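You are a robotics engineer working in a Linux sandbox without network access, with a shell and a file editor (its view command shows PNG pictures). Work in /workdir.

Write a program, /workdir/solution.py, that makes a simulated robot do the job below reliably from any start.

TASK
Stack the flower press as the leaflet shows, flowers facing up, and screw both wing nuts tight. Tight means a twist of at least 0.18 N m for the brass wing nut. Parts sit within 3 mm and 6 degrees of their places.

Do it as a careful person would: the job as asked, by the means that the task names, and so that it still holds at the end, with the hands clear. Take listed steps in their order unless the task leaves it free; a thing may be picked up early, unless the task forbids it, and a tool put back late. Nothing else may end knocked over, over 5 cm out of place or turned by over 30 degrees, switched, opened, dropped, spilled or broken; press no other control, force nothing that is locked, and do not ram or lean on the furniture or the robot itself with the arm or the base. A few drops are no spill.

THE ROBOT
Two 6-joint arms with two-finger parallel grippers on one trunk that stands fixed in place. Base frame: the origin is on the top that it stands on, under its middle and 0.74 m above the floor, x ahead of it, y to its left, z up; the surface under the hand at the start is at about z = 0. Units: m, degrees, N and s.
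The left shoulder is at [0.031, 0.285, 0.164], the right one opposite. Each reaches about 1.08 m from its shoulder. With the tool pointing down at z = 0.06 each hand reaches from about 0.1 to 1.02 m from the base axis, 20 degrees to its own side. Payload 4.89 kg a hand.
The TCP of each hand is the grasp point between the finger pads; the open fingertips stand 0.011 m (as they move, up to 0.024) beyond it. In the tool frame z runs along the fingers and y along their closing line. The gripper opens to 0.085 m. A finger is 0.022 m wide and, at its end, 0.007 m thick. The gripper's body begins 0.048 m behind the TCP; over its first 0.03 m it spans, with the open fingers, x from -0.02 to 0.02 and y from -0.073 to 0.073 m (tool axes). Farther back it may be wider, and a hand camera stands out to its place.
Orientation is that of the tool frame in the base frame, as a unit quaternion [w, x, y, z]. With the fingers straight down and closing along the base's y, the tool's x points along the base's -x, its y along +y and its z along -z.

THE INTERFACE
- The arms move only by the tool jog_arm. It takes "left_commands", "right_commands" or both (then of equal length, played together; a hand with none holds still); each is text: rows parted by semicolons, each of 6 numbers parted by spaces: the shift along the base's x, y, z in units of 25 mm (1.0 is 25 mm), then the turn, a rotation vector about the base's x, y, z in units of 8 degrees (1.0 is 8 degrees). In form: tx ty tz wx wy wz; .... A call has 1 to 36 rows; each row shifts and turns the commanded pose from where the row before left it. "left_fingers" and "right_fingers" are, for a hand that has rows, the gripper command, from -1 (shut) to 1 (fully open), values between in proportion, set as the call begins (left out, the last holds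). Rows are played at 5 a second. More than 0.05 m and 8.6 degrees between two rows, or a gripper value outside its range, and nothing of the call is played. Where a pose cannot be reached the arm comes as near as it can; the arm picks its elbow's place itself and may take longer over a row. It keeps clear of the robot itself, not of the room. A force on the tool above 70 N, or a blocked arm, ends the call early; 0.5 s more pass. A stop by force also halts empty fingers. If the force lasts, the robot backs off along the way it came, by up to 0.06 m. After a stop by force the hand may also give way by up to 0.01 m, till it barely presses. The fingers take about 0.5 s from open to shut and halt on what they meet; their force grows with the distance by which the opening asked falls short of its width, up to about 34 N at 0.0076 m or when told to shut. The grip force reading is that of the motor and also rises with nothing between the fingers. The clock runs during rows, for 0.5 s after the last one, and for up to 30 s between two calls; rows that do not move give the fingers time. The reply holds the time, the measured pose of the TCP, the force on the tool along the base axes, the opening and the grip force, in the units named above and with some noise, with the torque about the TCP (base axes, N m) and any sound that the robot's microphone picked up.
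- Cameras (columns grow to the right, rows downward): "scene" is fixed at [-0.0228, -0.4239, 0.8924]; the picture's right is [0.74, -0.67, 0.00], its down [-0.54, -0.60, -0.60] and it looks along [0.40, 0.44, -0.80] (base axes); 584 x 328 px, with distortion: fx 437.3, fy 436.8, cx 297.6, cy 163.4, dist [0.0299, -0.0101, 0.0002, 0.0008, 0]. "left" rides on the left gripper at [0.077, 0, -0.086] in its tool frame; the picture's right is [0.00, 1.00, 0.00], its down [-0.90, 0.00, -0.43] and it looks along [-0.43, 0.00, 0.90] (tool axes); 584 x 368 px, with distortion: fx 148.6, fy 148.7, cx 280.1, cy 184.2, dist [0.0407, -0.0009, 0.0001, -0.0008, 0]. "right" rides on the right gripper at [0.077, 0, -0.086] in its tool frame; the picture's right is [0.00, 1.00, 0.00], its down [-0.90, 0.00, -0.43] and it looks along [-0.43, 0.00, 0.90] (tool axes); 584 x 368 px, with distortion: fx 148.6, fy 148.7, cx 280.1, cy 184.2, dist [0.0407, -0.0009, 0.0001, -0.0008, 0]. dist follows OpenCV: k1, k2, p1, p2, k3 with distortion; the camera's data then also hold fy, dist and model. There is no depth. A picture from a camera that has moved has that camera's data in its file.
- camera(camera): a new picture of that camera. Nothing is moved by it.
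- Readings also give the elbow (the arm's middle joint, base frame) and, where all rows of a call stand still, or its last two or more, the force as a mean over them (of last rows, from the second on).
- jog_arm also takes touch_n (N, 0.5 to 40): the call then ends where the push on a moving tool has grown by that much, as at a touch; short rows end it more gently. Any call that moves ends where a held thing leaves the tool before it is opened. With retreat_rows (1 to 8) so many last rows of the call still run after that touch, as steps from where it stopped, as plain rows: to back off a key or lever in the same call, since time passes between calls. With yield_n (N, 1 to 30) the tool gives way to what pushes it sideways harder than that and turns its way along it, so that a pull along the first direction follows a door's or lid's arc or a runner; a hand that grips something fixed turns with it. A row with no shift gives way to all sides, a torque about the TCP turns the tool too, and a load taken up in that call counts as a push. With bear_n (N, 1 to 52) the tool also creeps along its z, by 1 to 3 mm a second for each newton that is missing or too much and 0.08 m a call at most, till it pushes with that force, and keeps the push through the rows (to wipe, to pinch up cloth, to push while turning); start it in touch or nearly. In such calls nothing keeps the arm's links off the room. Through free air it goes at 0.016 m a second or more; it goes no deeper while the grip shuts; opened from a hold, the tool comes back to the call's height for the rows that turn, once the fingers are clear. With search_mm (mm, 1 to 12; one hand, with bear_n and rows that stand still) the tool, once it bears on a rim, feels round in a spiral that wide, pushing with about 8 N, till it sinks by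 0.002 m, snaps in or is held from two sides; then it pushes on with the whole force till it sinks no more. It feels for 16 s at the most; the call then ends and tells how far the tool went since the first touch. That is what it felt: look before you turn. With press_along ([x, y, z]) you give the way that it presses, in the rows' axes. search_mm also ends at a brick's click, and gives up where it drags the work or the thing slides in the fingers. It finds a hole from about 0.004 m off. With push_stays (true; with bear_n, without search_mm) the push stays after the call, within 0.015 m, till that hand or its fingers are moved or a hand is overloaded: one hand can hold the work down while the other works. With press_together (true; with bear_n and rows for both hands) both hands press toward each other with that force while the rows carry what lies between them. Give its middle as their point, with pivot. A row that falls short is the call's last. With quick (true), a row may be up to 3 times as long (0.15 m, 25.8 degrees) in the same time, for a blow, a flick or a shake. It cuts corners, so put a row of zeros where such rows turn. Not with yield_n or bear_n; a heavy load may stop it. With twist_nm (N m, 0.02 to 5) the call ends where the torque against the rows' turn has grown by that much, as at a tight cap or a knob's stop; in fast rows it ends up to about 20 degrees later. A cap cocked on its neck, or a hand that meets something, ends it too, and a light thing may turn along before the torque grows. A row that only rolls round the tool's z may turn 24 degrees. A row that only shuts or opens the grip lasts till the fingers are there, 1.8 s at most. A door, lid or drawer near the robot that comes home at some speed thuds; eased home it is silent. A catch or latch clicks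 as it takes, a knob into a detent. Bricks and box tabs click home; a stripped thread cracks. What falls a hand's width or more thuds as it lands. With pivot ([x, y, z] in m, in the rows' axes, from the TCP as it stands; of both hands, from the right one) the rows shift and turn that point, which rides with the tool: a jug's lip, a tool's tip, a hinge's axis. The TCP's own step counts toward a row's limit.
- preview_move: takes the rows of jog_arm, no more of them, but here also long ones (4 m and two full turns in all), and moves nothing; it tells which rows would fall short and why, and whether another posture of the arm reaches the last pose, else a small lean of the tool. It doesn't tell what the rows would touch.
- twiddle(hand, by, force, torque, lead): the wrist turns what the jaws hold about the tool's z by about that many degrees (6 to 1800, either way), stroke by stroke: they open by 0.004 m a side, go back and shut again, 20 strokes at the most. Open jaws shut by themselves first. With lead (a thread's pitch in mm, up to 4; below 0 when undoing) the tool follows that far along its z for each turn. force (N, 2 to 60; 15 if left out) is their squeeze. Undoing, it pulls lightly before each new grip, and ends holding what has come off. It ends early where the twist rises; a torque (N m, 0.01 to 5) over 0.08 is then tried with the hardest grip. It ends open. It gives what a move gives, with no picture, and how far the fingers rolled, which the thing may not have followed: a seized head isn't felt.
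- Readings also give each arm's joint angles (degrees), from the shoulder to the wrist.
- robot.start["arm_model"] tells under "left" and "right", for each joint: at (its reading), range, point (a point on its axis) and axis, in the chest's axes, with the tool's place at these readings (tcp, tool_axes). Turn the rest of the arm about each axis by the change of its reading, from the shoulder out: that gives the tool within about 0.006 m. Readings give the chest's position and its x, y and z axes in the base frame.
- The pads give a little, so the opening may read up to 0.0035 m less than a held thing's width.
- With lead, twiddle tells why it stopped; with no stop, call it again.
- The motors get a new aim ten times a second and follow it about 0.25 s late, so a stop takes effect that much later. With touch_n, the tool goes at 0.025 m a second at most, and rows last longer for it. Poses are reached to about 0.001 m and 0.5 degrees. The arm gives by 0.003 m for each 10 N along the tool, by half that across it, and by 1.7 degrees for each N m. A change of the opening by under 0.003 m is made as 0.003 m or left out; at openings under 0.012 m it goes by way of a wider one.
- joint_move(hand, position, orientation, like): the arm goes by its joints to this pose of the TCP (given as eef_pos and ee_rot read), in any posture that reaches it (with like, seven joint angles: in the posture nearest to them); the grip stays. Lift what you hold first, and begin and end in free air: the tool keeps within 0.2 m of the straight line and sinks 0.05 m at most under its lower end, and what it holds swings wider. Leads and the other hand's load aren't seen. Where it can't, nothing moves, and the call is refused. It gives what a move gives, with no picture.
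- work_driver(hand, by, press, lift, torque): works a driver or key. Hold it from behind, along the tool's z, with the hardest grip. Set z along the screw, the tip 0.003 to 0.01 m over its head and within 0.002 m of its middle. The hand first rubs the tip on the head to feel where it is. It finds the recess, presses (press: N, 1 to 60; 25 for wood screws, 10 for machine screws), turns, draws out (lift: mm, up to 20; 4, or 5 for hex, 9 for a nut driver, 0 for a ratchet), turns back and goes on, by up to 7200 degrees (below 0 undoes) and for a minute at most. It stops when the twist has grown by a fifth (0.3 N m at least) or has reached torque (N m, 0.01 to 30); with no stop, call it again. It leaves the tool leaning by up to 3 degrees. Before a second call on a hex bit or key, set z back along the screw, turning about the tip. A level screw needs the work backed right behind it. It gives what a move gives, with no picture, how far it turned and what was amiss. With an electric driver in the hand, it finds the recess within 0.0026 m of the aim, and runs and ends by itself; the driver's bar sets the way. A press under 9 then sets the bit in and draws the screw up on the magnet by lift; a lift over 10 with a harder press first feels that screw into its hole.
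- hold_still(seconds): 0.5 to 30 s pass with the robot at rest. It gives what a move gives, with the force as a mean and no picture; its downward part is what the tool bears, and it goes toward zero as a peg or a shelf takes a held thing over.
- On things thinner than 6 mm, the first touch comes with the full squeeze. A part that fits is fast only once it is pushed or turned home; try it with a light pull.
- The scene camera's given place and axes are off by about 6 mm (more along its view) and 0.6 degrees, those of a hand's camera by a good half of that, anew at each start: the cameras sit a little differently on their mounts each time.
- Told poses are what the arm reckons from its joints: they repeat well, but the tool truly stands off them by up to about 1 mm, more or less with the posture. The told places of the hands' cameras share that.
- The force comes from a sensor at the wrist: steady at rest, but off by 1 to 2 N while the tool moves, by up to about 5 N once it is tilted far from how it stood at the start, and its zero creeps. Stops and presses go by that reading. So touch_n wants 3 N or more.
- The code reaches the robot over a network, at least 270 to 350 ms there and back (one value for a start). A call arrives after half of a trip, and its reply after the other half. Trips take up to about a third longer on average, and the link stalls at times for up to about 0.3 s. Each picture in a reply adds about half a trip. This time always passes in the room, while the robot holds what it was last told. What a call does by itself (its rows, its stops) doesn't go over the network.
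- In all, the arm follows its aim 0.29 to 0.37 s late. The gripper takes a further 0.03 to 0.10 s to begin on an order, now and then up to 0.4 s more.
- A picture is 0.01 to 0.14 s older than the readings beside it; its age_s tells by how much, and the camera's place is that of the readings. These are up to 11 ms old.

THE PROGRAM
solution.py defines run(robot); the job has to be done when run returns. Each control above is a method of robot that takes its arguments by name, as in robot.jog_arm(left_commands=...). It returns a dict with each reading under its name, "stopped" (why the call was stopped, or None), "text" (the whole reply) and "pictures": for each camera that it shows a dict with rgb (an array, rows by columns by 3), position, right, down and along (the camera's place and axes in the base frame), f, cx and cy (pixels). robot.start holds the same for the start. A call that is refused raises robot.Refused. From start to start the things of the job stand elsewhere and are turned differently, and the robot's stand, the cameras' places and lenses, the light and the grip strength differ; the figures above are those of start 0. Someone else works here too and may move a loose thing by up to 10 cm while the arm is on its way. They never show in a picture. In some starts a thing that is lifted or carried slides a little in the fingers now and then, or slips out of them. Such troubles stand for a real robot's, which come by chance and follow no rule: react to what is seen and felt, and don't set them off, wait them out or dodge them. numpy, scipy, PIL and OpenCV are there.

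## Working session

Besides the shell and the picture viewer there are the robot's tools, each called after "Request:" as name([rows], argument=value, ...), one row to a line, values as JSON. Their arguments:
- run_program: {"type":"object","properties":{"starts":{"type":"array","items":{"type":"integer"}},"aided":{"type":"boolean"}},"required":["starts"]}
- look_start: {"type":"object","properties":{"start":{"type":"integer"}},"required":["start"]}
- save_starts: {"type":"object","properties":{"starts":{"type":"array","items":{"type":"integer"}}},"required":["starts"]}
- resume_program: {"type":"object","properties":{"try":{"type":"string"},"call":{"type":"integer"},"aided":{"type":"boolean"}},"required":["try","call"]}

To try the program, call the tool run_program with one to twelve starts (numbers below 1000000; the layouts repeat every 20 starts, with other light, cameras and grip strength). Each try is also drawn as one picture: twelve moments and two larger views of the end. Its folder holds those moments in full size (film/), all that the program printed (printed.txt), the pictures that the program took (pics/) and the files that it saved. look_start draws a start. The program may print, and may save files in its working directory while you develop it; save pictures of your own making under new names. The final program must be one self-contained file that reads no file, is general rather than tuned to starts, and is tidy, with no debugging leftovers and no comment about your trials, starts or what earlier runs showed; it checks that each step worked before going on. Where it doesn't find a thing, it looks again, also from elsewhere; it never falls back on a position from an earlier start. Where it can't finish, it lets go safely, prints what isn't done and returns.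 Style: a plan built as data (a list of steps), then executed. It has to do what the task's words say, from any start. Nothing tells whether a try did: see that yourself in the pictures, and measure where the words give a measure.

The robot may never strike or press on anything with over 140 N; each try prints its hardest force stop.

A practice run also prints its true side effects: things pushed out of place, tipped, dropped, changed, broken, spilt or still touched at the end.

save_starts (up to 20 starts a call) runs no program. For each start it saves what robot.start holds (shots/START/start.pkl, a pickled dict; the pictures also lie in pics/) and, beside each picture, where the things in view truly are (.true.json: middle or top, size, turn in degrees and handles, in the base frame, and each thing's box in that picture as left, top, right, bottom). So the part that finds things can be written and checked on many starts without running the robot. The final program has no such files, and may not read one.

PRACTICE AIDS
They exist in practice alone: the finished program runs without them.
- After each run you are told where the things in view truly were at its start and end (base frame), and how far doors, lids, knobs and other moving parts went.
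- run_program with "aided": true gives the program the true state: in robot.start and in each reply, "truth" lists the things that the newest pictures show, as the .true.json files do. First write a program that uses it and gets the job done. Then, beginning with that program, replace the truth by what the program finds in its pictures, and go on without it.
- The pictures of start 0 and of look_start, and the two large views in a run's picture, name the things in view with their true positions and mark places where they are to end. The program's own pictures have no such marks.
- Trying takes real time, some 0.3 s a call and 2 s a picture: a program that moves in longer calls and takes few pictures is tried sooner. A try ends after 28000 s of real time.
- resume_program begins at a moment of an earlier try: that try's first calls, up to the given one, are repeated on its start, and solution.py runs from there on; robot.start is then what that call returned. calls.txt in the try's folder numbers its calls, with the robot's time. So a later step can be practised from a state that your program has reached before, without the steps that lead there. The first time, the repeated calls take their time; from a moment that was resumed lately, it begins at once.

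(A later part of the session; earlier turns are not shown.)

View /workdir/v/scenes0.png

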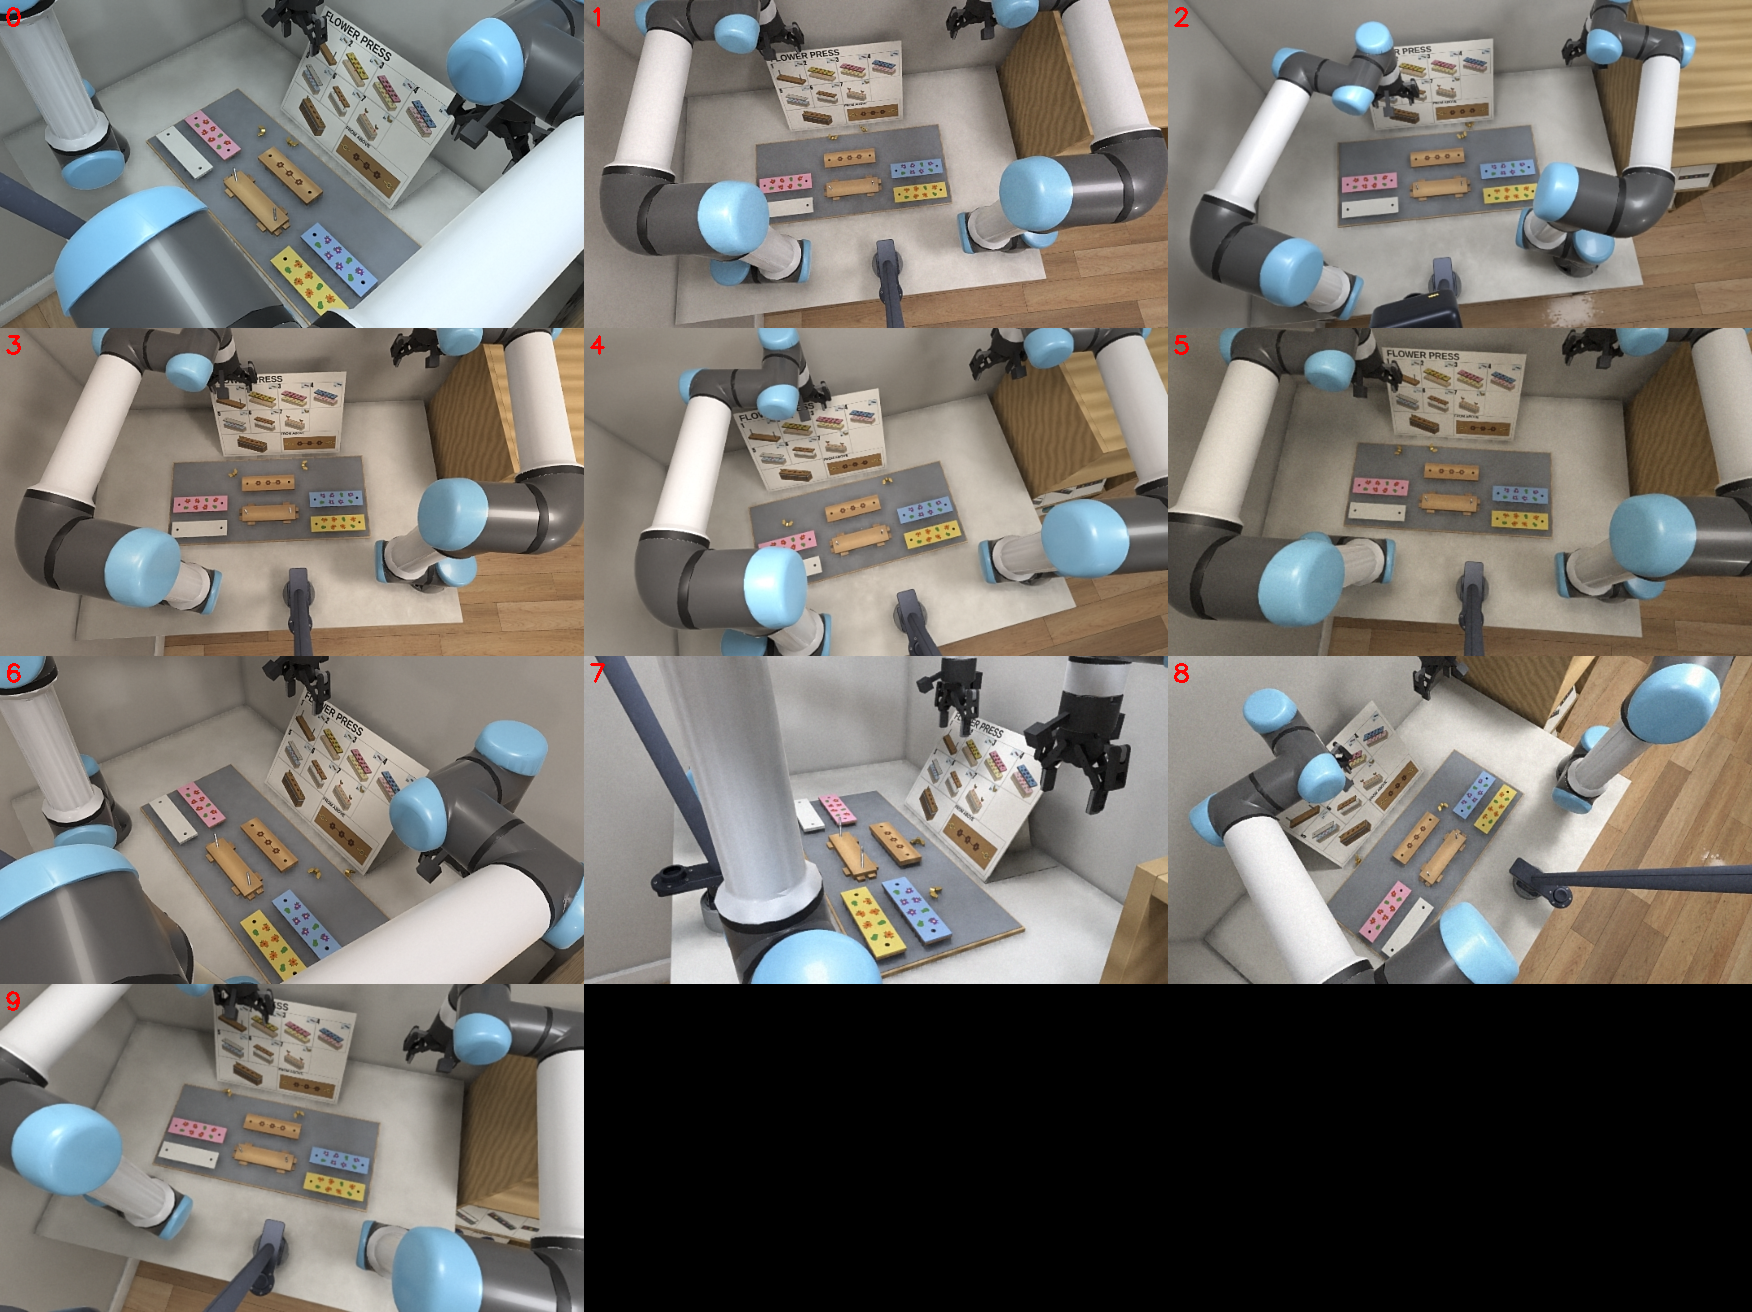

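View /workdir/v/scenes1.png

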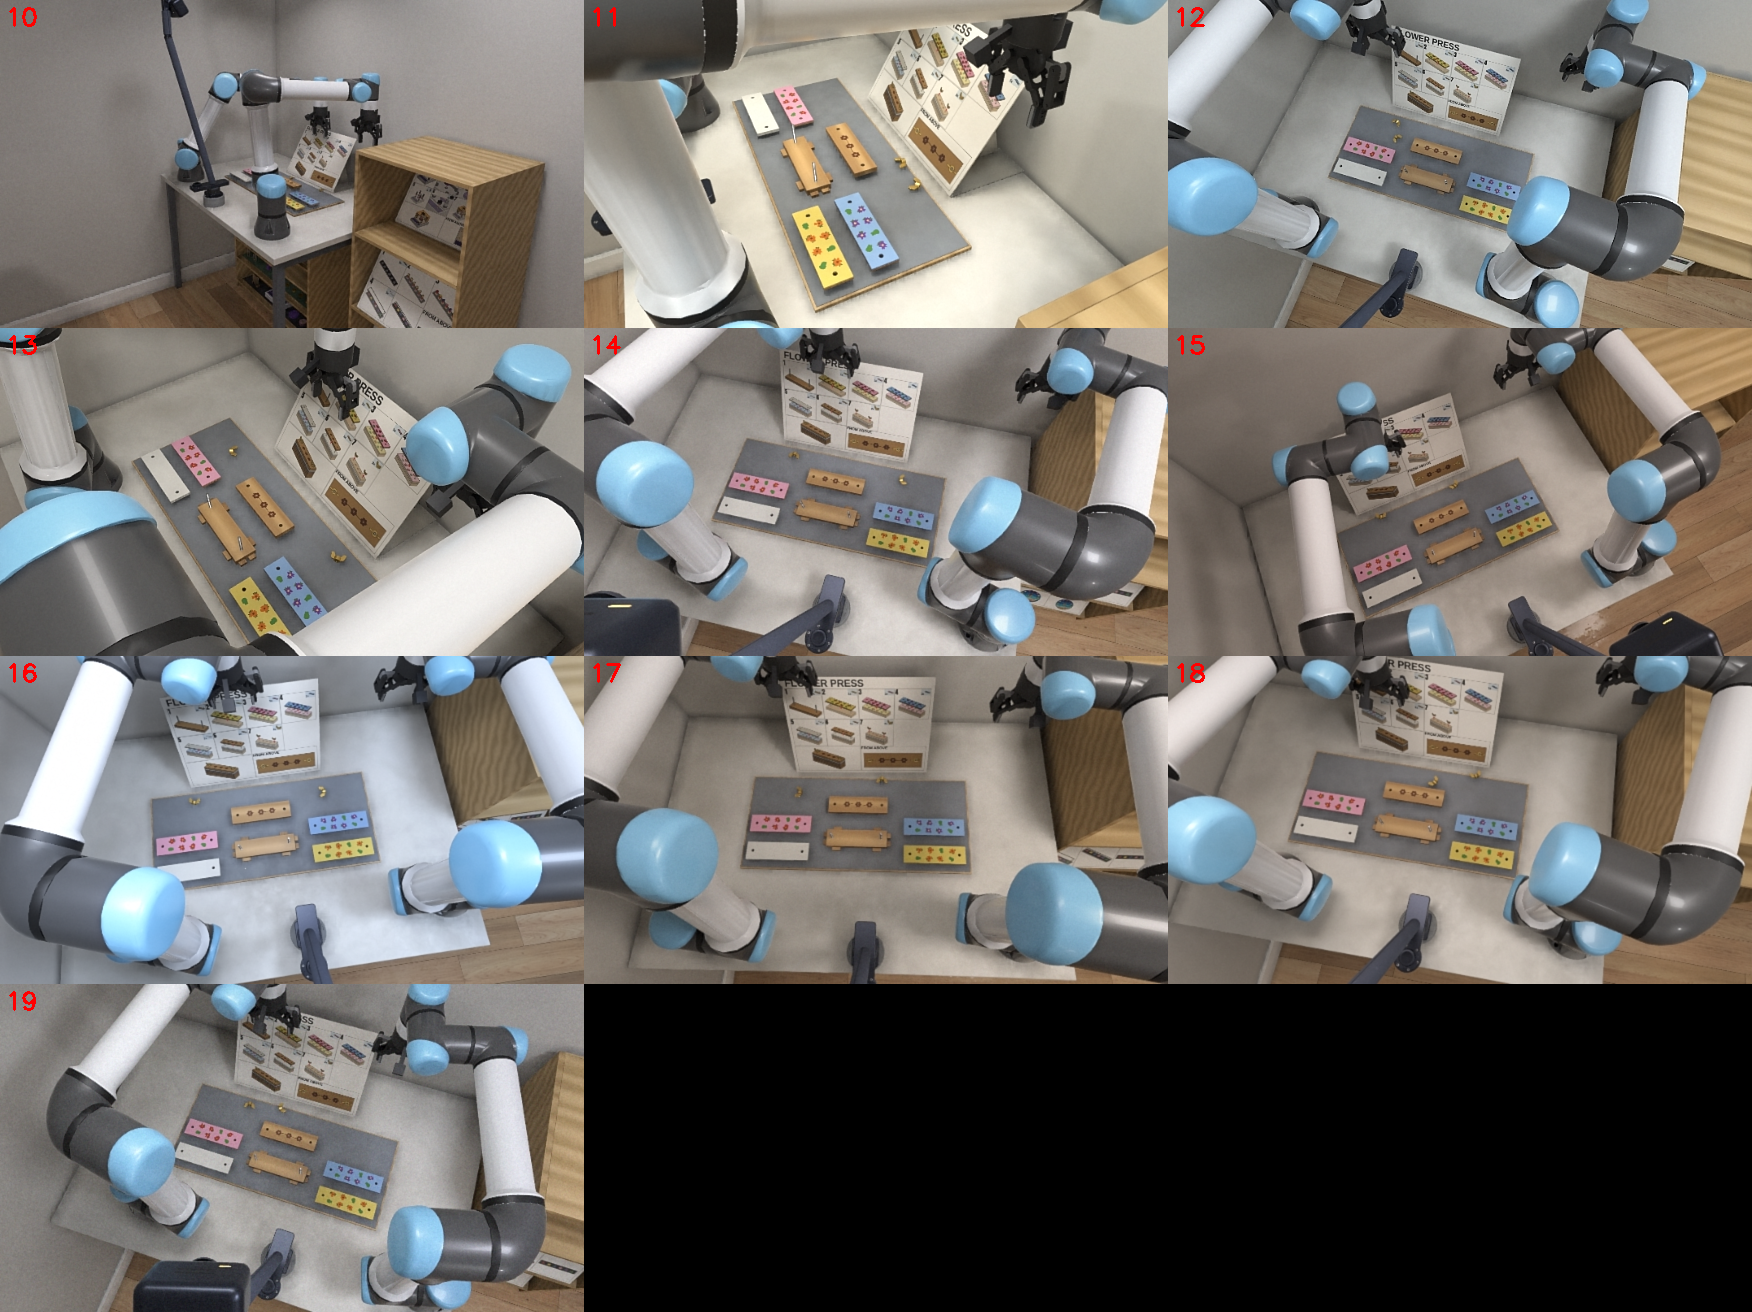

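```bash
cd /workdir; python3 -c "
import json
for s in range(20):
    th={}
    for c in ['scene','left','right']:
        for t in json.load(open(f'shots/{s}/pics/000_{c}.true.json'))['things']:
            th[(t['name'],tuple(t['centre']))]=t
    print('---',s)
    for k in sorted(th):
        t=th[k]
        print('  ',t['name'][:22].ljust(22),t['centre'],t['size'],t['yaw'],t['tilt'],t['foot_top_z'])
"
```

```text
--- 0
   blue blotter pad       [0.305, -0.19, 0.025] [0.18, 0.052, 0.008] -90.0 0 [0.021, 0.029]
   brass wing nut         [0.412, 0.2, 0.019] [0.035, 0.015, 0.019] -132.0 90 [0.011, 0.026]
   brass wing nut         [0.446, 0.119, 0.019] [0.035, 0.015, 0.019] 101.0 90 [0.011, 0.026]
   flower press base      [0.265, 0.04, 0.045] [0.18, 0.052, 0.068] -90.0 0 [0.011, 0.079]
   flower press leaflet   [0.595, 0.026, 0.133] [0.42, 0.193, 0.265] -92.0 0 [0.0, 0.265]
   flower press top       [0.37, 0.04, 0.027] [0.18, 0.052, 0.012] -90.0 0 [0.021, 0.033]
   grey project board     [0.32, 0.04, 0.011] [0.68, 0.3, 0.021] -90.0 0 [0.0, 0.021]
   pink blotter pad       [0.305, 0.27, 0.025] [0.18, 0.052, 0.008] -90.0 0 [0.021, 0.029]
   white cover pad        [0.22, 0.27, 0.025] [0.18, 0.052, 0.008] -90.0 0 [0.021, 0.029]
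   yellow blotter pad     [0.22, -0.19, 0.025] [0.18, 0.052, 0.008] -90.0 0 [0.021, 0.029]
--- 1
   blue blotter pad       [0.305, -0.14, 0.025] [0.18, 0.052, 0.008] -90.0 0 [0.021, 0.029]
   brass wing nut         [0.46, 0.146, 0.019] [0.035, 0.015, 0.019] 72.0 90 [0.011, 0.026]
   brass wing nut         [0.483, 0.031, 0.01] [0.035, 0.015, 0.019] -129.0 0 [0.0, 0.019]
   flower press leaflet   [0.601, 0.09, 0.133] [0.42, 0.193, 0.265] -90.0 0 [0.0, 0.265]
   flower press top       [0.37, 0.09, 0.027] [0.18, 0.052, 0.012] -90.0 0 [0.021, 0.033]
   pink blotter pad       [0.305, 0.32, 0.025] [0.18, 0.052, 0.008] -90.0 0 [0.021, 0.029]
   white cover pad        [0.22, 0.32, 0.025] [0.18, 0.052, 0.008] -90.0 0 [0.021, 0.029]
   yellow blotter pad     [0.22, -0.14, 0.025] [0.18, 0.052, 0.008] -90.0 0 [0.021, 0.029]
--- 2
   blue blotter pad       [0.355, -0.24, 0.025] [0.18, 0.052, 0.008] -90.0 0 [0.021, 0.029]
   brass wing nut         [0.498, -0.101, 0.019] [0.035, 0.015, 0.019] 108.0 90 [0.011, 0.026]
   brass wing nut         [0.543, -0.132, 0.007] [0.035, 0.015, 0.019] -97.0 90 [-0.006, 0.02]
   flower press base      [0.315, -0.01, 0.045] [0.18, 0.052, 0.068] -90.0 0 [0.011, 0.079]
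   flower press leaflet   [0.651, -0.01, 0.133] [0.42, 0.193, 0.265] -90.0 0 [0.0, 0.265]
   flower press top       [0.42, -0.01, 0.027] [0.18, 0.052, 0.012] -90.0 0 [0.021, 0.033]
   grey project board     [0.37, -0.01, 0.011] [0.68, 0.3, 0.021] -90.0 0 [0.0, 0.021]
   pink blotter pad       [0.355, 0.22, 0.025] [0.18, 0.052, 0.008] -90.0 0 [0.021, 0.029]
   white cover pad        [0.27, 0.22, 0.025] [0.18, 0.052, 0.008] -90.0 0 [0.021, 0.029]
   yellow blotter pad     [0.27, -0.24, 0.025] [0.18, 0.052, 0.008] -90.0 0 [0.021, 0.029]
--- 3
   blue blotter pad       [0.305, -0.14, 0.025] [0.18, 0.052, 0.008] -90.0 0 [0.021, 0.029]
   brass wing nut         [0.415, 0.213, 0.019] [0.035, 0.015, 0.019] 130.0 90 [0.011, 0.026]
   brass wing nut         [0.436, -0.039, 0.019] [0.035, 0.015, 0.019] 1.0 90 [0.011, 0.026]
   flower press base      [0.265, 0.09, 0.045] [0.18, 0.052, 0.068] -90.0 0 [0.011, 0.079]
   flower press leaflet   [0.582, 0.041, 0.133] [0.42, 0.193, 0.265] -90.0 0 [0.0, 0.265]
   flower press top       [0.37, 0.09, 0.027] [0.18, 0.052, 0.012] -90.0 0 [0.021, 0.033]
   grey project board     [0.32, 0.09, 0.011] [0.68, 0.3, 0.021] -90.0 0 [0.0, 0.021]
   pink blotter pad       [0.305, 0.32, 0.025] [0.18, 0.052, 0.008] -90.0 0 [0.021, 0.029]
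   white cover pad        [0.22, 0.32, 0.025] [0.18, 0.052, 0.008] -90.0 0 [0.021, 0.029]
   yellow blotter pad     [0.22, -0.14, 0.025] [0.18, 0.052, 0.008] -90.0 0 [0.021, 0.029]
--- 4
   blue blotter pad       [0.305, -0.14, 0.025] [0.18, 0.052, 0.008] -90.0 0 [0.021, 0.029]
   brass wing nut         [0.378, 0.311, 0.019] [0.035, 0.015, 0.019] 64.0 90 [0.011, 0.026]
   brass wing nut         [0.439, -0.047, 0.019] [0.035, 0.015, 0.019] -86.0 90 [0.011, 0.026]
   flower press base      [0.265, 0.09, 0.045] [0.18, 0.052, 0.068] -90.0 0 [0.011, 0.079]
   flower press leaflet   [0.594, 0.145, 0.133] [0.42, 0.193, 0.265] -93.0 0 [0.0, 0.265]
   flower press top       [0.37, 0.09, 0.027] [0.18, 0.052, 0.012] -90.0 0 [0.021, 0.033]
   grey project board     [0.32, 0.09, 0.011] [0.68, 0.3, 0.021] -90.0 0 [0.0, 0.021]
   pink blotter pad       [0.305, 0.32, 0.025] [0.18, 0.052, 0.008] -90.0 0 [0.021, 0.029]
   white cover pad        [0.22, 0.32, 0.025] [0.18, 0.052, 0.008] -90.0 0 [0.021, 0.029]
   yellow blotter pad     [0.22, -0.14, 0.025] [0.18, 0.052, 0.008] -90.0 0 [0.021, 0.029]
--- 5
   blue blotter pad       [0.305, -0.14, 0.025] [0.18, 0.052, 0.008] -90.0 0 [0.021, 0.029]
   brass wing nut         [0.442, 0.279, 0.019] [0.035, 0.015, 0.019] 165.0 90 [0.011, 0.026]
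   brass wing nut         [0.457, 0.162, 0.019] [0.035, 0.015, 0.019] 39.0 90 [0.011, 0.026]
   flower press base      [0.265, 0.09, 0.045] [0.18, 0.052, 0.068] -90.0 0 [0.011, 0.079]
   flower press leaflet   [0.603, 0.094, 0.133] [0.42, 0.193, 0.265] -90.0 0 [0.0, 0.265]
   flower press top       [0.37, 0.09, 0.027] [0.18, 0.052, 0.012] -90.0 0 [0.021, 0.033]
   grey project board     [0.32, 0.09, 0.011] [0.68, 0.3, 0.021] -90.0 0 [0.0, 0.021]
   pink blotter pad       [0.305, 0.32, 0.025] [0.18, 0.052, 0.008] -90.0 0 [0.021, 0.029]
   white cover pad        [0.22, 0.32, 0.025] [0.18, 0.052, 0.008] -90.0 0 [0.021, 0.029]
   yellow blotter pad     [0.22, -0.14, 0.025] [0.18, 0.052, 0.008] -90.0 0 [0.021, 0.029]
--- 6
   blue blotter pad       [0.305, -0.14, 0.025] [0.18, 0.052, 0.008] -90.0 0 [0.021, 0.029]
   brass wing nut         [0.411, -0.047, 0.019] [0.035, 0.015, 0.019] -76.0 90 [0.011, 0.026]
   brass wing nut         [0.481, -0.094, 0.009] [0.035, 0.015, 0.019] 15.0 85 [-0.007, 0.024]
   flower press base      [0.265, 0.09, 0.045] [0.18, 0.052, 0.068] -90.0 0 [0.011, 0.079]
   flower press leaflet   [0.601, 0.09, 0.133] [0.42, 0.193, 0.265] -90.0 0 [0.0, 0.265]
   flower press top       [0.37, 0.09, 0.027] [0.18, 0.052, 0.012] -90.0 0 [0.021, 0.033]
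   grey project board     [0.32, 0.09, 0.011] [0.68, 0.3, 0.021] -90.0 0 [0.0, 0.021]
   pink blotter pad       [0.305, 0.32, 0.025] [0.18, 0.052, 0.008] -90.0 0 [0.021, 0.029]
   white cover pad        [0.22, 0.32, 0.025] [0.18, 0.052, 0.008] -90.0 0 [0.021, 0.029]
   yellow blotter pad     [0.22, -0.14, 0.025] [0.18, 0.052, 0.008] -90.0 0 [0.021, 0.029]
--- 7
   blue blotter pad       [0.305, -0.14, 0.025] [0.18, 0.052, 0.008] -90.0 0 [0.021, 0.029]
   brass wing nut         [0.369, -0.107, 0.019] [0.035, 0.015, 0.019] 43.0 90 [0.011, 0.026]
   brass wing nut         [0.43, 0.082, 0.019] [0.035, 0.015, 0.019] -38.0 90 [0.011, 0.026]
   flower press base      [0.265, 0.09, 0.045] [0.18, 0.052, 0.068] -90.0 0 [0.011, 0.079]
   flower press leaflet   [0.594, 0.104, 0.133] [0.42, 0.193, 0.265] -92.0 0 [0.0, 0.265]
   flower press top       [0.37, 0.09, 0.027] [0.18, 0.052, 0.012] -90.0 0 [0.021, 0.033]
   grey project board     [0.32, 0.09, 0.011] [0.68, 0.3, 0.021] -90.0 0 [0.0, 0.021]
   pink blotter pad       [0.305, 0.32, 0.025] [0.18, 0.052, 0.008] -90.0 0 [0.021, 0.029]
   white cover pad        [0.22, 0.32, 0.025] [0.18, 0.052, 0.008] -90.0 0 [0.021, 0.029]
   yellow blotter pad     [0.22, -0.14, 0.025] [0.18, 0.052, 0.008] -90.0 0 [0.021, 0.029]
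--- 8
   blue blotter pad       [0.305, -0.14, 0.025] [0.18, 0.052, 0.008] -90.0 0 [0.021, 0.029]
   brass wing nut         [0.369, -0.046, 0.019] [0.035, 0.015, 0.019] -115.0 90 [0.011, 0.026]
   brass wing nut         [0.481, 0.254, 0.012] [0.035, 0.015, 0.019] 139.0 26 [-0.005, 0.029]
   flower press base      [0.265, 0.09, 0.045] [0.18, 0.052, 0.068] -90.0 0 [0.011, 0.079]
   flower press leaflet   [0.601, 0.09, 0.133] [0.42, 0.193, 0.265] -90.0 0 [0.0, 0.265]
   flower press top       [0.37, 0.09, 0.027] [0.18, 0.052, 0.012] -90.0 0 [0.021, 0.033]
   grey project board     [0.32, 0.09, 0.011] [0.68, 0.3, 0.021] -90.0 0 [0.0, 0.021]
   pink blotter pad       [0.305, 0.32, 0.025] [0.18, 0.052, 0.008] -90.0 0 [0.021, 0.029]
   white cover pad        [0.22, 0.32, 0.025] [0.18, 0.052, 0.008] -90.0 0 [0.021, 0.029]
   yellow blotter pad     [0.22, -0.14, 0.025] [0.18, 0.052, 0.008] -90.0 0 [0.021, 0.029]
--- 9
   blue blotter pad       [0.305, -0.14, 0.025] [0.18, 0.052, 0.008] -90.0 0 [0.021, 0.029]
   brass wing nut         [0.436, 0.019, 0.019] [0.035, 0.015, 0.019] -59.0 90 [0.011, 0.026]
   brass wing nut         [0.463, 0.27, 0.019] [0.035, 0.015, 0.019] -114.0 90 [0.011, 0.026]
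   flower press base      [0.265, 0.09, 0.045] [0.18, 0.052, 0.068] -90.0 0 [0.011, 0.079]
   flower press leaflet   [0.602, 0.113, 0.133] [0.42, 0.193, 0.265] -90.0 0 [0.0, 0.265]
   flower press top       [0.37, 0.09, 0.027] [0.18, 0.052, 0.012] -90.0 0 [0.021, 0.033]
   grey project board     [0.32, 0.09, 0.011] [0.68, 0.3, 0.021] -90.0 0 [0.0, 0.021]
   pink blotter pad       [0.305, 0.32, 0.025] [0.18, 0.052, 0.008] -90.0 0 [0.021, 0.029]
   white cover pad        [0.22, 0.32, 0.025] [0.18, 0.052, 0.008] -90.0 0 [0.021, 0.029]
   yellow blotter pad     [0.22, -0.14, 0.025] [0.18, 0.052, 0.008] -90.0 0 [0.021, 0.029]
--- 10
   blue blotter pad       [0.355, -0.24, 0.025] [0.18, 0.052, 0.008] -90.0 0 [0.021, 0.029]
   brass wing nut         [0.488, 0.048, 0.019] [0.035, 0.015, 0.019] 22.0 90 [0.011, 0.026]
   brass wing nut         [0.504, -0.192, 0.019] [0.035, 0.015, 0.019] 11.0 90 [0.011, 0.026]
   flower press base      [0.315, -0.01, 0.045] [0.18, 0.052, 0.068] -90.0 0 [0.011, 0.079]
   flower press leaflet   [0.651, -0.01, 0.133] [0.42, 0.193, 0.265] -90.0 0 [0.0, 0.265]
   flower press top       [0.42, -0.01, 0.027] [0.18, 0.052, 0.012] -90.0 0 [0.021, 0.033]
   grey project board     [0.37, -0.01, 0.011] [0.68, 0.3, 0.021] -90.0 0 [0.0, 0.021]
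   pink blotter pad       [0.355, 0.22, 0.025] [0.18, 0.052, 0.008] -90.0 0 [0.021, 0.029]
   white cover pad        [0.27, 0.22, 0.025] [0.18, 0.052, 0.008] -90.0 0 [0.021, 0.029]
   yellow blotter pad     [0.27, -0.24, 0.025] [0.18, 0.052, 0.008] -90.0 0 [0.021, 0.029]
--- 11
   blue blotter pad       [0.305, -0.14, 0.025] [0.18, 0.052, 0.008] -90.0 0 [0.021, 0.029]
   brass wing nut         [0.451, -0.07, 0.019] [0.035, 0.015, 0.019] -141.0 90 [0.011, 0.026]
   brass wing nut         [0.456, 0.006, 0.019] [0.035, 0.015, 0.019] -92.0 90 [0.011, 0.026]
   flower press base      [0.265, 0.09, 0.045] [0.18, 0.052, 0.068] -90.0 0 [0.011, 0.079]
   flower press leaflet   [0.601, 0.09, 0.133] [0.42, 0.193, 0.265] -90.0 0 [0.0, 0.265]
   flower press top       [0.37, 0.09, 0.027] [0.18, 0.052, 0.012] -90.0 0 [0.021, 0.033]
   grey project board     [0.32, 0.09, 0.011] [0.68, 0.3, 0.021] -90.0 0 [0.0, 0.021]
   pink blotter pad       [0.305, 0.32, 0.025] [0.18, 0.052, 0.008] -90.0 0 [0.021, 0.029]
   white cover pad        [0.22, 0.32, 0.025] [0.18, 0.052, 0.008] -90.0 0 [0.021, 0.029]
   yellow blotter pad     [0.22, -0.14, 0.025] [0.18, 0.052, 0.008] -90.0 0 [0.021, 0.029]
--- 12
   blue blotter pad       [0.355, -0.19, 0.025] [0.18, 0.052, 0.008] -90.0 0 [0.021, 0.029]
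   brass wing nut         [0.429, 0.195, 0.019] [0.035, 0.015, 0.019] -31.0 90 [0.011, 0.026]
   brass wing nut         [0.486, 0.22, 0.019] [0.035, 0.015, 0.019] -112.0 90 [0.011, 0.026]
   flower press base      [0.315, 0.04, 0.045] [0.18, 0.052, 0.068] -90.0 0 [0.011, 0.079]
   flower press leaflet   [0.648, 0.051, 0.133] [0.42, 0.193, 0.265] -90.0 0 [0.0, 0.265]
   flower press top       [0.42, 0.04, 0.027] [0.18, 0.052, 0.012] -90.0 0 [0.021, 0.033]
   grey project board     [0.37, 0.04, 0.011] [0.68, 0.3, 0.021] -90.0 0 [0.0, 0.021]
   pink blotter pad       [0.355, 0.27, 0.025] [0.18, 0.052, 0.008] -90.0 0 [0.021, 0.029]
   white cover pad        [0.27, 0.27, 0.025] [0.18, 0.052, 0.008] -90.0 0 [0.021, 0.029]
   yellow blotter pad     [0.27, -0.19, 0.025] [0.18, 0.052, 0.008] -90.0 0 [0.021, 0.029]
--- 13
   blue blotter pad       [0.305, -0.14, 0.025] [0.18, 0.052, 0.008] -90.0 0 [0.021, 0.029]
   brass wing nut         [0.406, 0.298, 0.019] [0.035, 0.015, 0.019] 54.0 90 [0.011, 0.026]
   brass wing nut         [0.431, -0.117, 0.019] [0.035, 0.015, 0.019] 123.0 90 [0.011, 0.026]
   flower press base      [0.265, 0.09, 0.045] [0.18, 0.052, 0.068] -90.0 0 [0.011, 0.079]
   flower press leaflet   [0.6, 0.045, 0.133] [0.42, 0.193, 0.265] -91.0 0 [0.0, 0.265]
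   flower press top       [0.37, 0.09, 0.027] [0.18, 0.052, 0.012] -90.0 0 [0.021, 0.033]
   grey project board     [0.32, 0.09, 0.011] [0.68, 0.3, 0.021] -90.0 0 [0.0, 0.021]
   pink blotter pad       [0.305, 0.32, 0.025] [0.18, 0.052, 0.008] -90.0 0 [0.021, 0.029]
   white cover pad        [0.22, 0.32, 0.025] [0.18, 0.052, 0.008] -90.0 0 [0.021, 0.029]
   yellow blotter pad     [0.22, -0.14, 0.025] [0.18, 0.052, 0.008] -90.0 0 [0.021, 0.029]
--- 14
   blue blotter pad       [0.305, -0.14, 0.025] [0.18, 0.052, 0.008] -90.0 0 [0.021, 0.029]
   brass wing nut         [0.427, -0.113, 0.019] [0.035, 0.015, 0.019] 25.0 90 [0.011, 0.026]
   brass wing nut         [0.436, 0.249, 0.019] [0.035, 0.015, 0.019] -89.0 90 [0.011, 0.026]
   flower press base      [0.265, 0.09, 0.045] [0.18, 0.052, 0.068] -90.0 0 [0.011, 0.079]
   flower press leaflet   [0.59, 0.096, 0.133] [0.42, 0.193, 0.265] -89.0 0 [0.0, 0.265]
   flower press top       [0.37, 0.09, 0.027] [0.18, 0.052, 0.012] -90.0 0 [0.021, 0.033]
   grey project board     [0.32, 0.09, 0.011] [0.68, 0.3, 0.021] -90.0 0 [0.0, 0.021]
   pink blotter pad       [0.305, 0.32, 0.025] [0.18, 0.052, 0.008] -90.0 0 [0.021, 0.029]
   white cover pad        [0.22, 0.32, 0.025] [0.18, 0.052, 0.008] -90.0 0 [0.021, 0.029]
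   yellow blotter pad     [0.22, -0.14, 0.025] [0.18, 0.052, 0.008] -90.0 0 [0.021, 0.029]
--- 15
   blue blotter pad       [0.355, -0.14, 0.025] [0.18, 0.052, 0.008] -90.0 0 [0.021, 0.029]
   brass wing nut         [0.511, 0.003, 0.019] [0.035, 0.015, 0.019] 117.0 90 [0.011, 0.026]
   brass wing nut         [0.511, 0.271, 0.019] [0.035, 0.015, 0.019] 72.0 90 [0.011, 0.026]
   flower press base      [0.315, 0.09, 0.045] [0.18, 0.052, 0.068] -90.0 0 [0.011, 0.079]
   flower press leaflet   [0.646, 0.134, 0.133] [0.42, 0.193, 0.265] -90.0 0 [0.0, 0.265]
   flower press top       [0.42, 0.09, 0.027] [0.18, 0.052, 0.012] -90.0 0 [0.021, 0.033]
   grey project board     [0.37, 0.09, 0.011] [0.68, 0.3, 0.021] -90.0 0 [0.0, 0.021]
   pink blotter pad       [0.355, 0.32, 0.025] [0.18, 0.052, 0.008] -90.0 0 [0.021, 0.029]
   white cover pad        [0.27, 0.32, 0.025] [0.18, 0.052, 0.008] -90.0 0 [0.021, 0.029]
   yellow blotter pad     [0.27, -0.14, 0.025] [0.18, 0.052, 0.008] -90.0 0 [0.021, 0.029]
--- 16
   blue blotter pad       [0.305, -0.14, 0.025] [0.18, 0.052, 0.008] -90.0 0 [0.021, 0.029]
   brass wing nut         [0.415, -0.109, 0.019] [0.035, 0.015, 0.019] -179.0 90 [0.011, 0.026]
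   brass wing nut         [0.438, 0.293, 0.019] [0.035, 0.015, 0.019] 78.0 90 [0.011, 0.026]
   flower press base      [0.265, 0.09, 0.045] [0.18, 0.052, 0.068] -90.0 0 [0.011, 0.079]
   flower press leaflet   [0.589, 0.094, 0.133] [0.42, 0.193, 0.265] -89.0 0 [0.0, 0.265]
   flower press top       [0.37, 0.09, 0.027] [0.18, 0.052, 0.012] -90.0 0 [0.021, 0.033]
   grey project board     [0.32, 0.09, 0.011] [0.68, 0.3, 0.021] -90.0 0 [0.0, 0.021]
   pink blotter pad       [0.305, 0.32, 0.025] [0.18, 0.052, 0.008] -90.0 0 [0.021, 0.029]
   white cover pad        [0.22, 0.32, 0.025] [0.18, 0.052, 0.008] -90.0 0 [0.021, 0.029]
   yellow blotter pad     [0.22, -0.14, 0.025] [0.18, 0.052, 0.008] -90.0 0 [0.021, 0.029]
--- 17
   blue blotter pad       [0.355, -0.19, 0.025] [0.18, 0.052, 0.008] -90.0 0 [0.021, 0.029]
   brass wing nut         [0.463, 0.23, 0.019] [0.035, 0.015, 0.019] 171.0 90 [0.011, 0.026]
   brass wing nut         [0.51, -0.03, 0.019] [0.035, 0.015, 0.019] -91.0 90 [0.011, 0.026]
   flower press base      [0.315, 0.04, 0.045] [0.18, 0.052, 0.068] -90.0 0 [0.011, 0.079]
   flower press leaflet   [0.64, 0.039, 0.133] [0.42, 0.193, 0.265] -89.0 0 [0.0, 0.265]
   flower press top       [0.42, 0.04, 0.027] [0.18, 0.052, 0.012] -90.0 0 [0.021, 0.033]
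   grey project board     [0.37, 0.04, 0.011] [0.68, 0.3, 0.021] -90.0 0 [0.0, 0.021]
   pink blotter pad       [0.355, 0.27, 0.025] [0.18, 0.052, 0.008] -90.0 0 [0.021, 0.029]
   white cover pad        [0.27, 0.27, 0.025] [0.18, 0.052, 0.008] -90.0 0 [0.021, 0.029]
   yellow blotter pad     [0.27, -0.19, 0.025] [0.18, 0.052, 0.008] -90.0 0 [0.021, 0.029]
--- 18
   blue blotter pad       [0.305, -0.14, 0.025] [0.18, 0.052, 0.008] -90.0 0 [0.021, 0.029]
   brass wing nut         [0.425, 0.041, 0.019] [0.035, 0.015, 0.019] 147.0 90 [0.011, 0.026]
   brass wing nut         [0.469, -0.082, 0.019] [0.035, 0.015, 0.019] 121.0 90 [0.011, 0.026]
   flower press base      [0.265, 0.09, 0.045] [0.18, 0.052, 0.068] -90.0 0 [0.011, 0.079]
   flower press leaflet   [0.601, 0.09, 0.133] [0.42, 0.193, 0.265] -90.0 0 [0.0, 0.265]
   flower press top       [0.37, 0.09, 0.027] [0.18, 0.052, 0.012] -90.0 0 [0.021, 0.033]
   grey project board     [0.32, 0.09, 0.011] [0.68, 0.3, 0.021] -90.0 0 [0.0, 0.021]
   pink blotter pad       [0.305, 0.32, 0.025] [0.18, 0.052, 0.008] -90.0 0 [0.021, 0.029]
   white cover pad        [0.22, 0.32, 0.025] [0.18, 0.052, 0.008] -90.0 0 [0.021, 0.029]
   yellow blotter pad     [0.22, -0.14, 0.025] [0.18, 0.052, 0.008] -90.0 0 [0.021, 0.029]
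--- 19
   blue blotter pad       [0.305, -0.14, 0.025] [0.18, 0.052, 0.008] -90.0 0 [0.021, 0.029]
   brass wing nut         [0.438, 0.248, 0.019] [0.035, 0.015, 0.019] -82.0 90 [0.011, 0.026]
   brass wing nut         [0.461, 0.144, 0.019] [0.035, 0.015, 0.019] 36.0 90 [0.011, 0.026]
   flower press base      [0.265, 0.09, 0.045] [0.18, 0.052, 0.068] -90.0 0 [0.011, 0.079]
   flower press leaflet   [0.602, 0.12, 0.133] [0.42, 0.193, 0.265] -90.0 0 [0.0, 0.265]
   flower press top       [0.37, 0.09, 0.027] [0.18, 0.052, 0.012] -90.0 0 [0.021, 0.033]
   grey project board     [0.32, 0.09, 0.011] [0.68, 0.3, 0.021] -90.0 0 [0.0, 0.021]
   pink blotter pad       [0.305, 0.32, 0.025] [0.18, 0.052, 0.008] -90.0 0 [0.021, 0.029]
   white cover pad        [0.22, 0.32, 0.025] [0.18, 0.052, 0.008] -90.0 0 [0.021, 0.029]
   yellow blotter pad     [0.22, -0.14, 0.025] [0.18, 0.052, 0.008] -90.0 0 [0.021, 0.029]
```

```bash
mkdir -p /workdir/dev && cd /workdir
cat > dev/lib0.py <<'EOF'
import math, time
import numpy as np
import cv2
from scipy.spatial.transform import Rotation as Rot

DOWN = np.diag([-1.0, 1.0, -1.0])
def rz(d): return Rot.from_euler('z', d, degrees=True).as_matrix()
def ry(d): return Rot.from_euler('y', d, degrees=True).as_matrix()
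def rx(d): return Rot.from_euler('x', d, degrees=True).as_matrix()
def q2m(q): return Rot.from_quat([q[1], q[2], q[3], q[0]]).as_matrix()

class Arm:
    def __init__(s, robot, side):
        s.robot, s.side = robot, side
        s.take(robot.start)
        s.cp, s.cR = s.p.copy(), s.R.copy()
    def take(s, r):
        s.r = r
        s.p = np.array(r[s.side + '_eef_pos']); s.R = q2m(r[s.side + '_ee_rot'])
        s.f = np.array(r[s.side + '_force']); s.t = np.array(r[s.side + '_torque'])
        s.w = r[s.side + '_grip_width']; s.g = r[s.side + '_grasp_force']; s.q = r[s.side + '_joint angles']
    def go(s, p=None, R=None, step=0.04, turn=8.0, fingers=None, still=0, **kw):
        p = s.cp if p is None else np.array(p, float); R = s.cR if R is None else R
        d = p - s.cp; w = Rot.from_matrix(R @ s.cR.T).as_rotvec(degrees=True)
        n = max(1, math.ceil(np.linalg.norm(d) / step), math.ceil(np.linalg.norm(w) / turn))
        row = ' '.join('%.5f' % v for v in np.r_[d / n / 0.025, w / n / 8])
        rows = [row] * n + ['0 0 0 0 0 0'] * still
        if fingers is not None: kw[s.side + '_fingers'] = fingers
        while rows:
            r = s.robot.jog_arm(**{s.side + '_commands': ';'.join(rows[:36])}, **kw)
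            rows = rows[36:]
            s.take(r)
            if r['stopped']: break
        s.cp, s.cR = p.copy(), R.copy()
        if r['stopped']:
            print('stopped', r['stopped']); s.cp, s.cR = s.p.copy(), s.R.copy()
        return r
    def show(s, tag=''):
        print(tag, s.side, 't=%.1f' % s.r['clock'], 'p', s.p, 'err', np.round((s.p - s.cp) * 1000, 1), 'rot', np.round(Rot.from_matrix(s.R @ s.cR.T).as_rotvec(degrees=True), 2), 'f', s.f, 'tq', s.t, 'w', s.w, 'g', s.g, 'q', s.q)
EOF
cat > dev/e1.py <<'EOF'
def run(robot):
    L = Arm(robot, 'left'); Rr = Arm(robot, 'right')
    print({k: type(v) for k, v in robot.start.items()})
    t0 = time.time()
    r = L.go([0.42, 0.18, 0.30], DOWN); L.show()
    print(r['text']); print(r.keys(), r['pictures'].keys(), time.time() - t0)
    for y in (0.13, 0.03, -0.07):
        L.go([0.50, y, 0.19], ry(-35) @ DOWN, still=2); L.show()
        r = robot.camera(camera='left')
    print(r['text']); print(r.keys(), r['pictures'].keys(), time.time() - t0)
    L.go([0.42, 0.10, 0.25], DOWN); L.show()
    for p in ([0.36, 0.04, 0.25], [0.30, 0.04, 0.12], [0.30, 0.105, 0.10], [0.30, 0.27, 0.08], [0.45, 0.2, 0.06], [0.45, 0.119, 0.06]):
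        L.go(p, DOWN, still=2); L.show()
        r = robot.camera(camera='left')
    L.go([0.42, 0.20, 0.25], DOWN); L.show()
    print(time.time() - t0)
EOF
cat dev/lib0.py dev/e1.py > solution.py
```

```text
(no output)
```

Request:
run_program(starts=[0], aided=true)

```text
start 0: the program ran to its end; ended at 30 s after 21 calls; force stops 0; side effects: none; picture: runs/002_start0/film.png
truly, at the start (base frame, m): yellow blotter pad middle [0.22, -0.19, 0.025], turned -90.0 degrees; pink blotter pad middle [0.305, 0.27, 0.025], turned -90.0 degrees; blue blotter pad middle [0.305, -0.19, 0.025], turned -90.0 degrees; white cover pad middle [0.22, 0.27, 0.025], turned -90.0 degrees; flower press top middle [0.37, 0.04, 0.027], turned -90.0 degrees; brass wing nut middle [0.412, 0.2, 0.019], turned -132.0 degrees; brass wing nut middle [0.446, 0.119, 0.019], turned 101.0 degrees; flower press leaflet middle [0.595, 0.026, 0.133], turned -92.0 degrees; grey project board middle [0.32, 0.04, 0.011], turned -90.0 degrees; flower press base middle [0.265, 0.04, 0.045], turned -90.0 degrees
truly, at the end (base frame, m): yellow blotter pad middle [0.22, -0.19, 0.025], turned -90.0 degrees; pink blotter pad middle [0.305, 0.27, 0.025], turned -90.0 degrees; blue blotter pad middle [0.305, -0.19, 0.025], turned -90.0 degrees; white cover pad middle [0.22, 0.27, 0.025], turned -90.0 degrees; flower press top middle [0.37, 0.04, 0.027], turned -90.0 degrees; brass wing nut middle [0.412, 0.2, 0.019], turned -132.0 degrees; brass wing nut middle [0.446, 0.119, 0.019], turned 101.0 degrees; flower press leaflet middle [0.595, 0.026, 0.133], turned -92.0 degrees; grey project board middle [0.32, 0.04, 0.011], turned -90.0 degrees; flower press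 base middle [0.265, 0.04, 0.045], turned -90.0 degrees
 'left_grip_width', 'left_grasp_force', 'left_joint angles', 'left_elbow', 'right_eef_pos', 'right_ee_rot', 'right_force', 'right_torque', 'right_grip_width', 'right_grasp_force', 'right_joint angles', 'right_elbow', "left joints allow a turn about the tool's z of", 'chest position', 'chest axes', 'truth', 'pictures']) dict_keys([]) 1.6917040348052979
 left t=4.0 p [0.4997 0.1301 0.1902] err [-0.3  0.1  0.2] rot [ 0.   -0.02  0.  ] f [1.  1.3 1.5] tq [-0.14  0.27 -0.08] w 0.0851 g 0.1 q [25.3, 1.7, 0.0, 128.7, 162.7, 104.2, 21.2]
 left t=6.5 p [0.4995 0.03   0.1902] err [-0.5  0.   0.2] rot [ 0.   -0.02  0.  ] f [1.5 1.3 1.7] tq [-0.14  0.36 -0.1 ] w 0.0851 g 0.1 q [36.6, 10.7, 0.0, 117.5, 157.5, 110.1, 31.4]
 left t=9.0 p [ 0.4997 -0.0696  0.1903] err [-0.3  0.4  0.3] rot [ 0.11 -0.02  0.03] f [1.3 1.3 2. ] tq [-0.14  0.35 -0.09] w 0.0851 g 0.0 q [45.0, 19.9, 0.0, 104.2, 150.4, 114.0, 39.3]
taken
dict_keys(['stopped', 'text', 'taken', 'truth', 'pictures']) dict_keys(['left']) 12.996088027954102
 left t=11.6 p [0.4191 0.1    0.2499] err [-0.9  0.  -0.1] rot [-0.34 -0.34 -0.34] f [-0.1  0.3  0. ] tq [-0.03  0.01  0.  ] w 0.0851 g 0.0 q [25.5, -2.6, 0.0, 107.0, 104.7, 89.9, 25.2]
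 left t=13.7 p [0.3601 0.0406 0.2497] err [ 0.1  0.6 -0.3] rot [-0.11 -0.11 -0.34] f [-0.2 -0.3  0.7] tq [0.03 0.   0.  ] w 0.0851 g 0.0 q [35.6, -2.1, 0.0, 106.4, 104.4, 90.0, 35.3]
 left t=16.4 p [0.3    0.0402 0.1198] err [ 0.   0.2 -0.2] rot [-0.11 -0.11 -0.34] f [0.1 0.2 0.4] tq [-0.03  0.01  0.02] w 0.0851 g 0.0 q [40.3, 1.2, 0.0, 124.2, 125.5, 90.0, 40.1]
 left t=18.8 p [0.3002 0.1051 0.0999] err [ 0.2  0.1 -0.1] rot [-0.11 -0.11 -0.34] f [ 0.1 -0.8 -0.1] tq [0.1  0.02 0.03] w 0.0851 g 0.1 q [32.9, -4.5, 0.0, 133.3, 129.0, 90.0, 32.6]
 left t=21.8 p [0.2997 0.2699 0.0801] err [-0.3 -0.1  0.1] rot [-0.11  0.   -0.34] f [ 0.  -0.7  0.5] tq [ 0.09 -0.01  0.01] w 0.0851 g 0.1 q [3.6, -23.1, 0.0, 149.5, 126.5, 89.9, 3.4]
 left t=24.7 p [0.4499 0.2006 0.0598] err [-0.1  0.6 -0.2] rot [-0.11  0.   -0.34] f [ 0.  -0.6  0.1] tq [0.07 0.   0.01] w 0.0851 g 0.0 q [11.9, 7.6, 0.0, 128.8, 136.4, 89.9, 11.6]
 left t=27.2 p [0.4495 0.1197 0.0595] err [-0.5  0.7 -0.5] rot [-0.11 -0.11 -0.34] f [ 0.3 -0.2  0.1] tq [0.03 0.06 0.  ] w 0.0851 g 0.0 q [21.8, 13.0, 0.0, 121.9, 135.0, 90.0, 21.5]
 left t=30.0 p [0.4198 0.2002 0.2503] err [-0.2  0.2  0.3] rot [-0.23 -0.23 -0.34] f [-0.4 -0.5  0.4] tq [ 0.07 -0.07  0.01] w 0.0851 g 0.0 q [12.8, -11.3, 0.0, 114.4, 103.3, 89.9, 12.5]
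39.34179997444153
```

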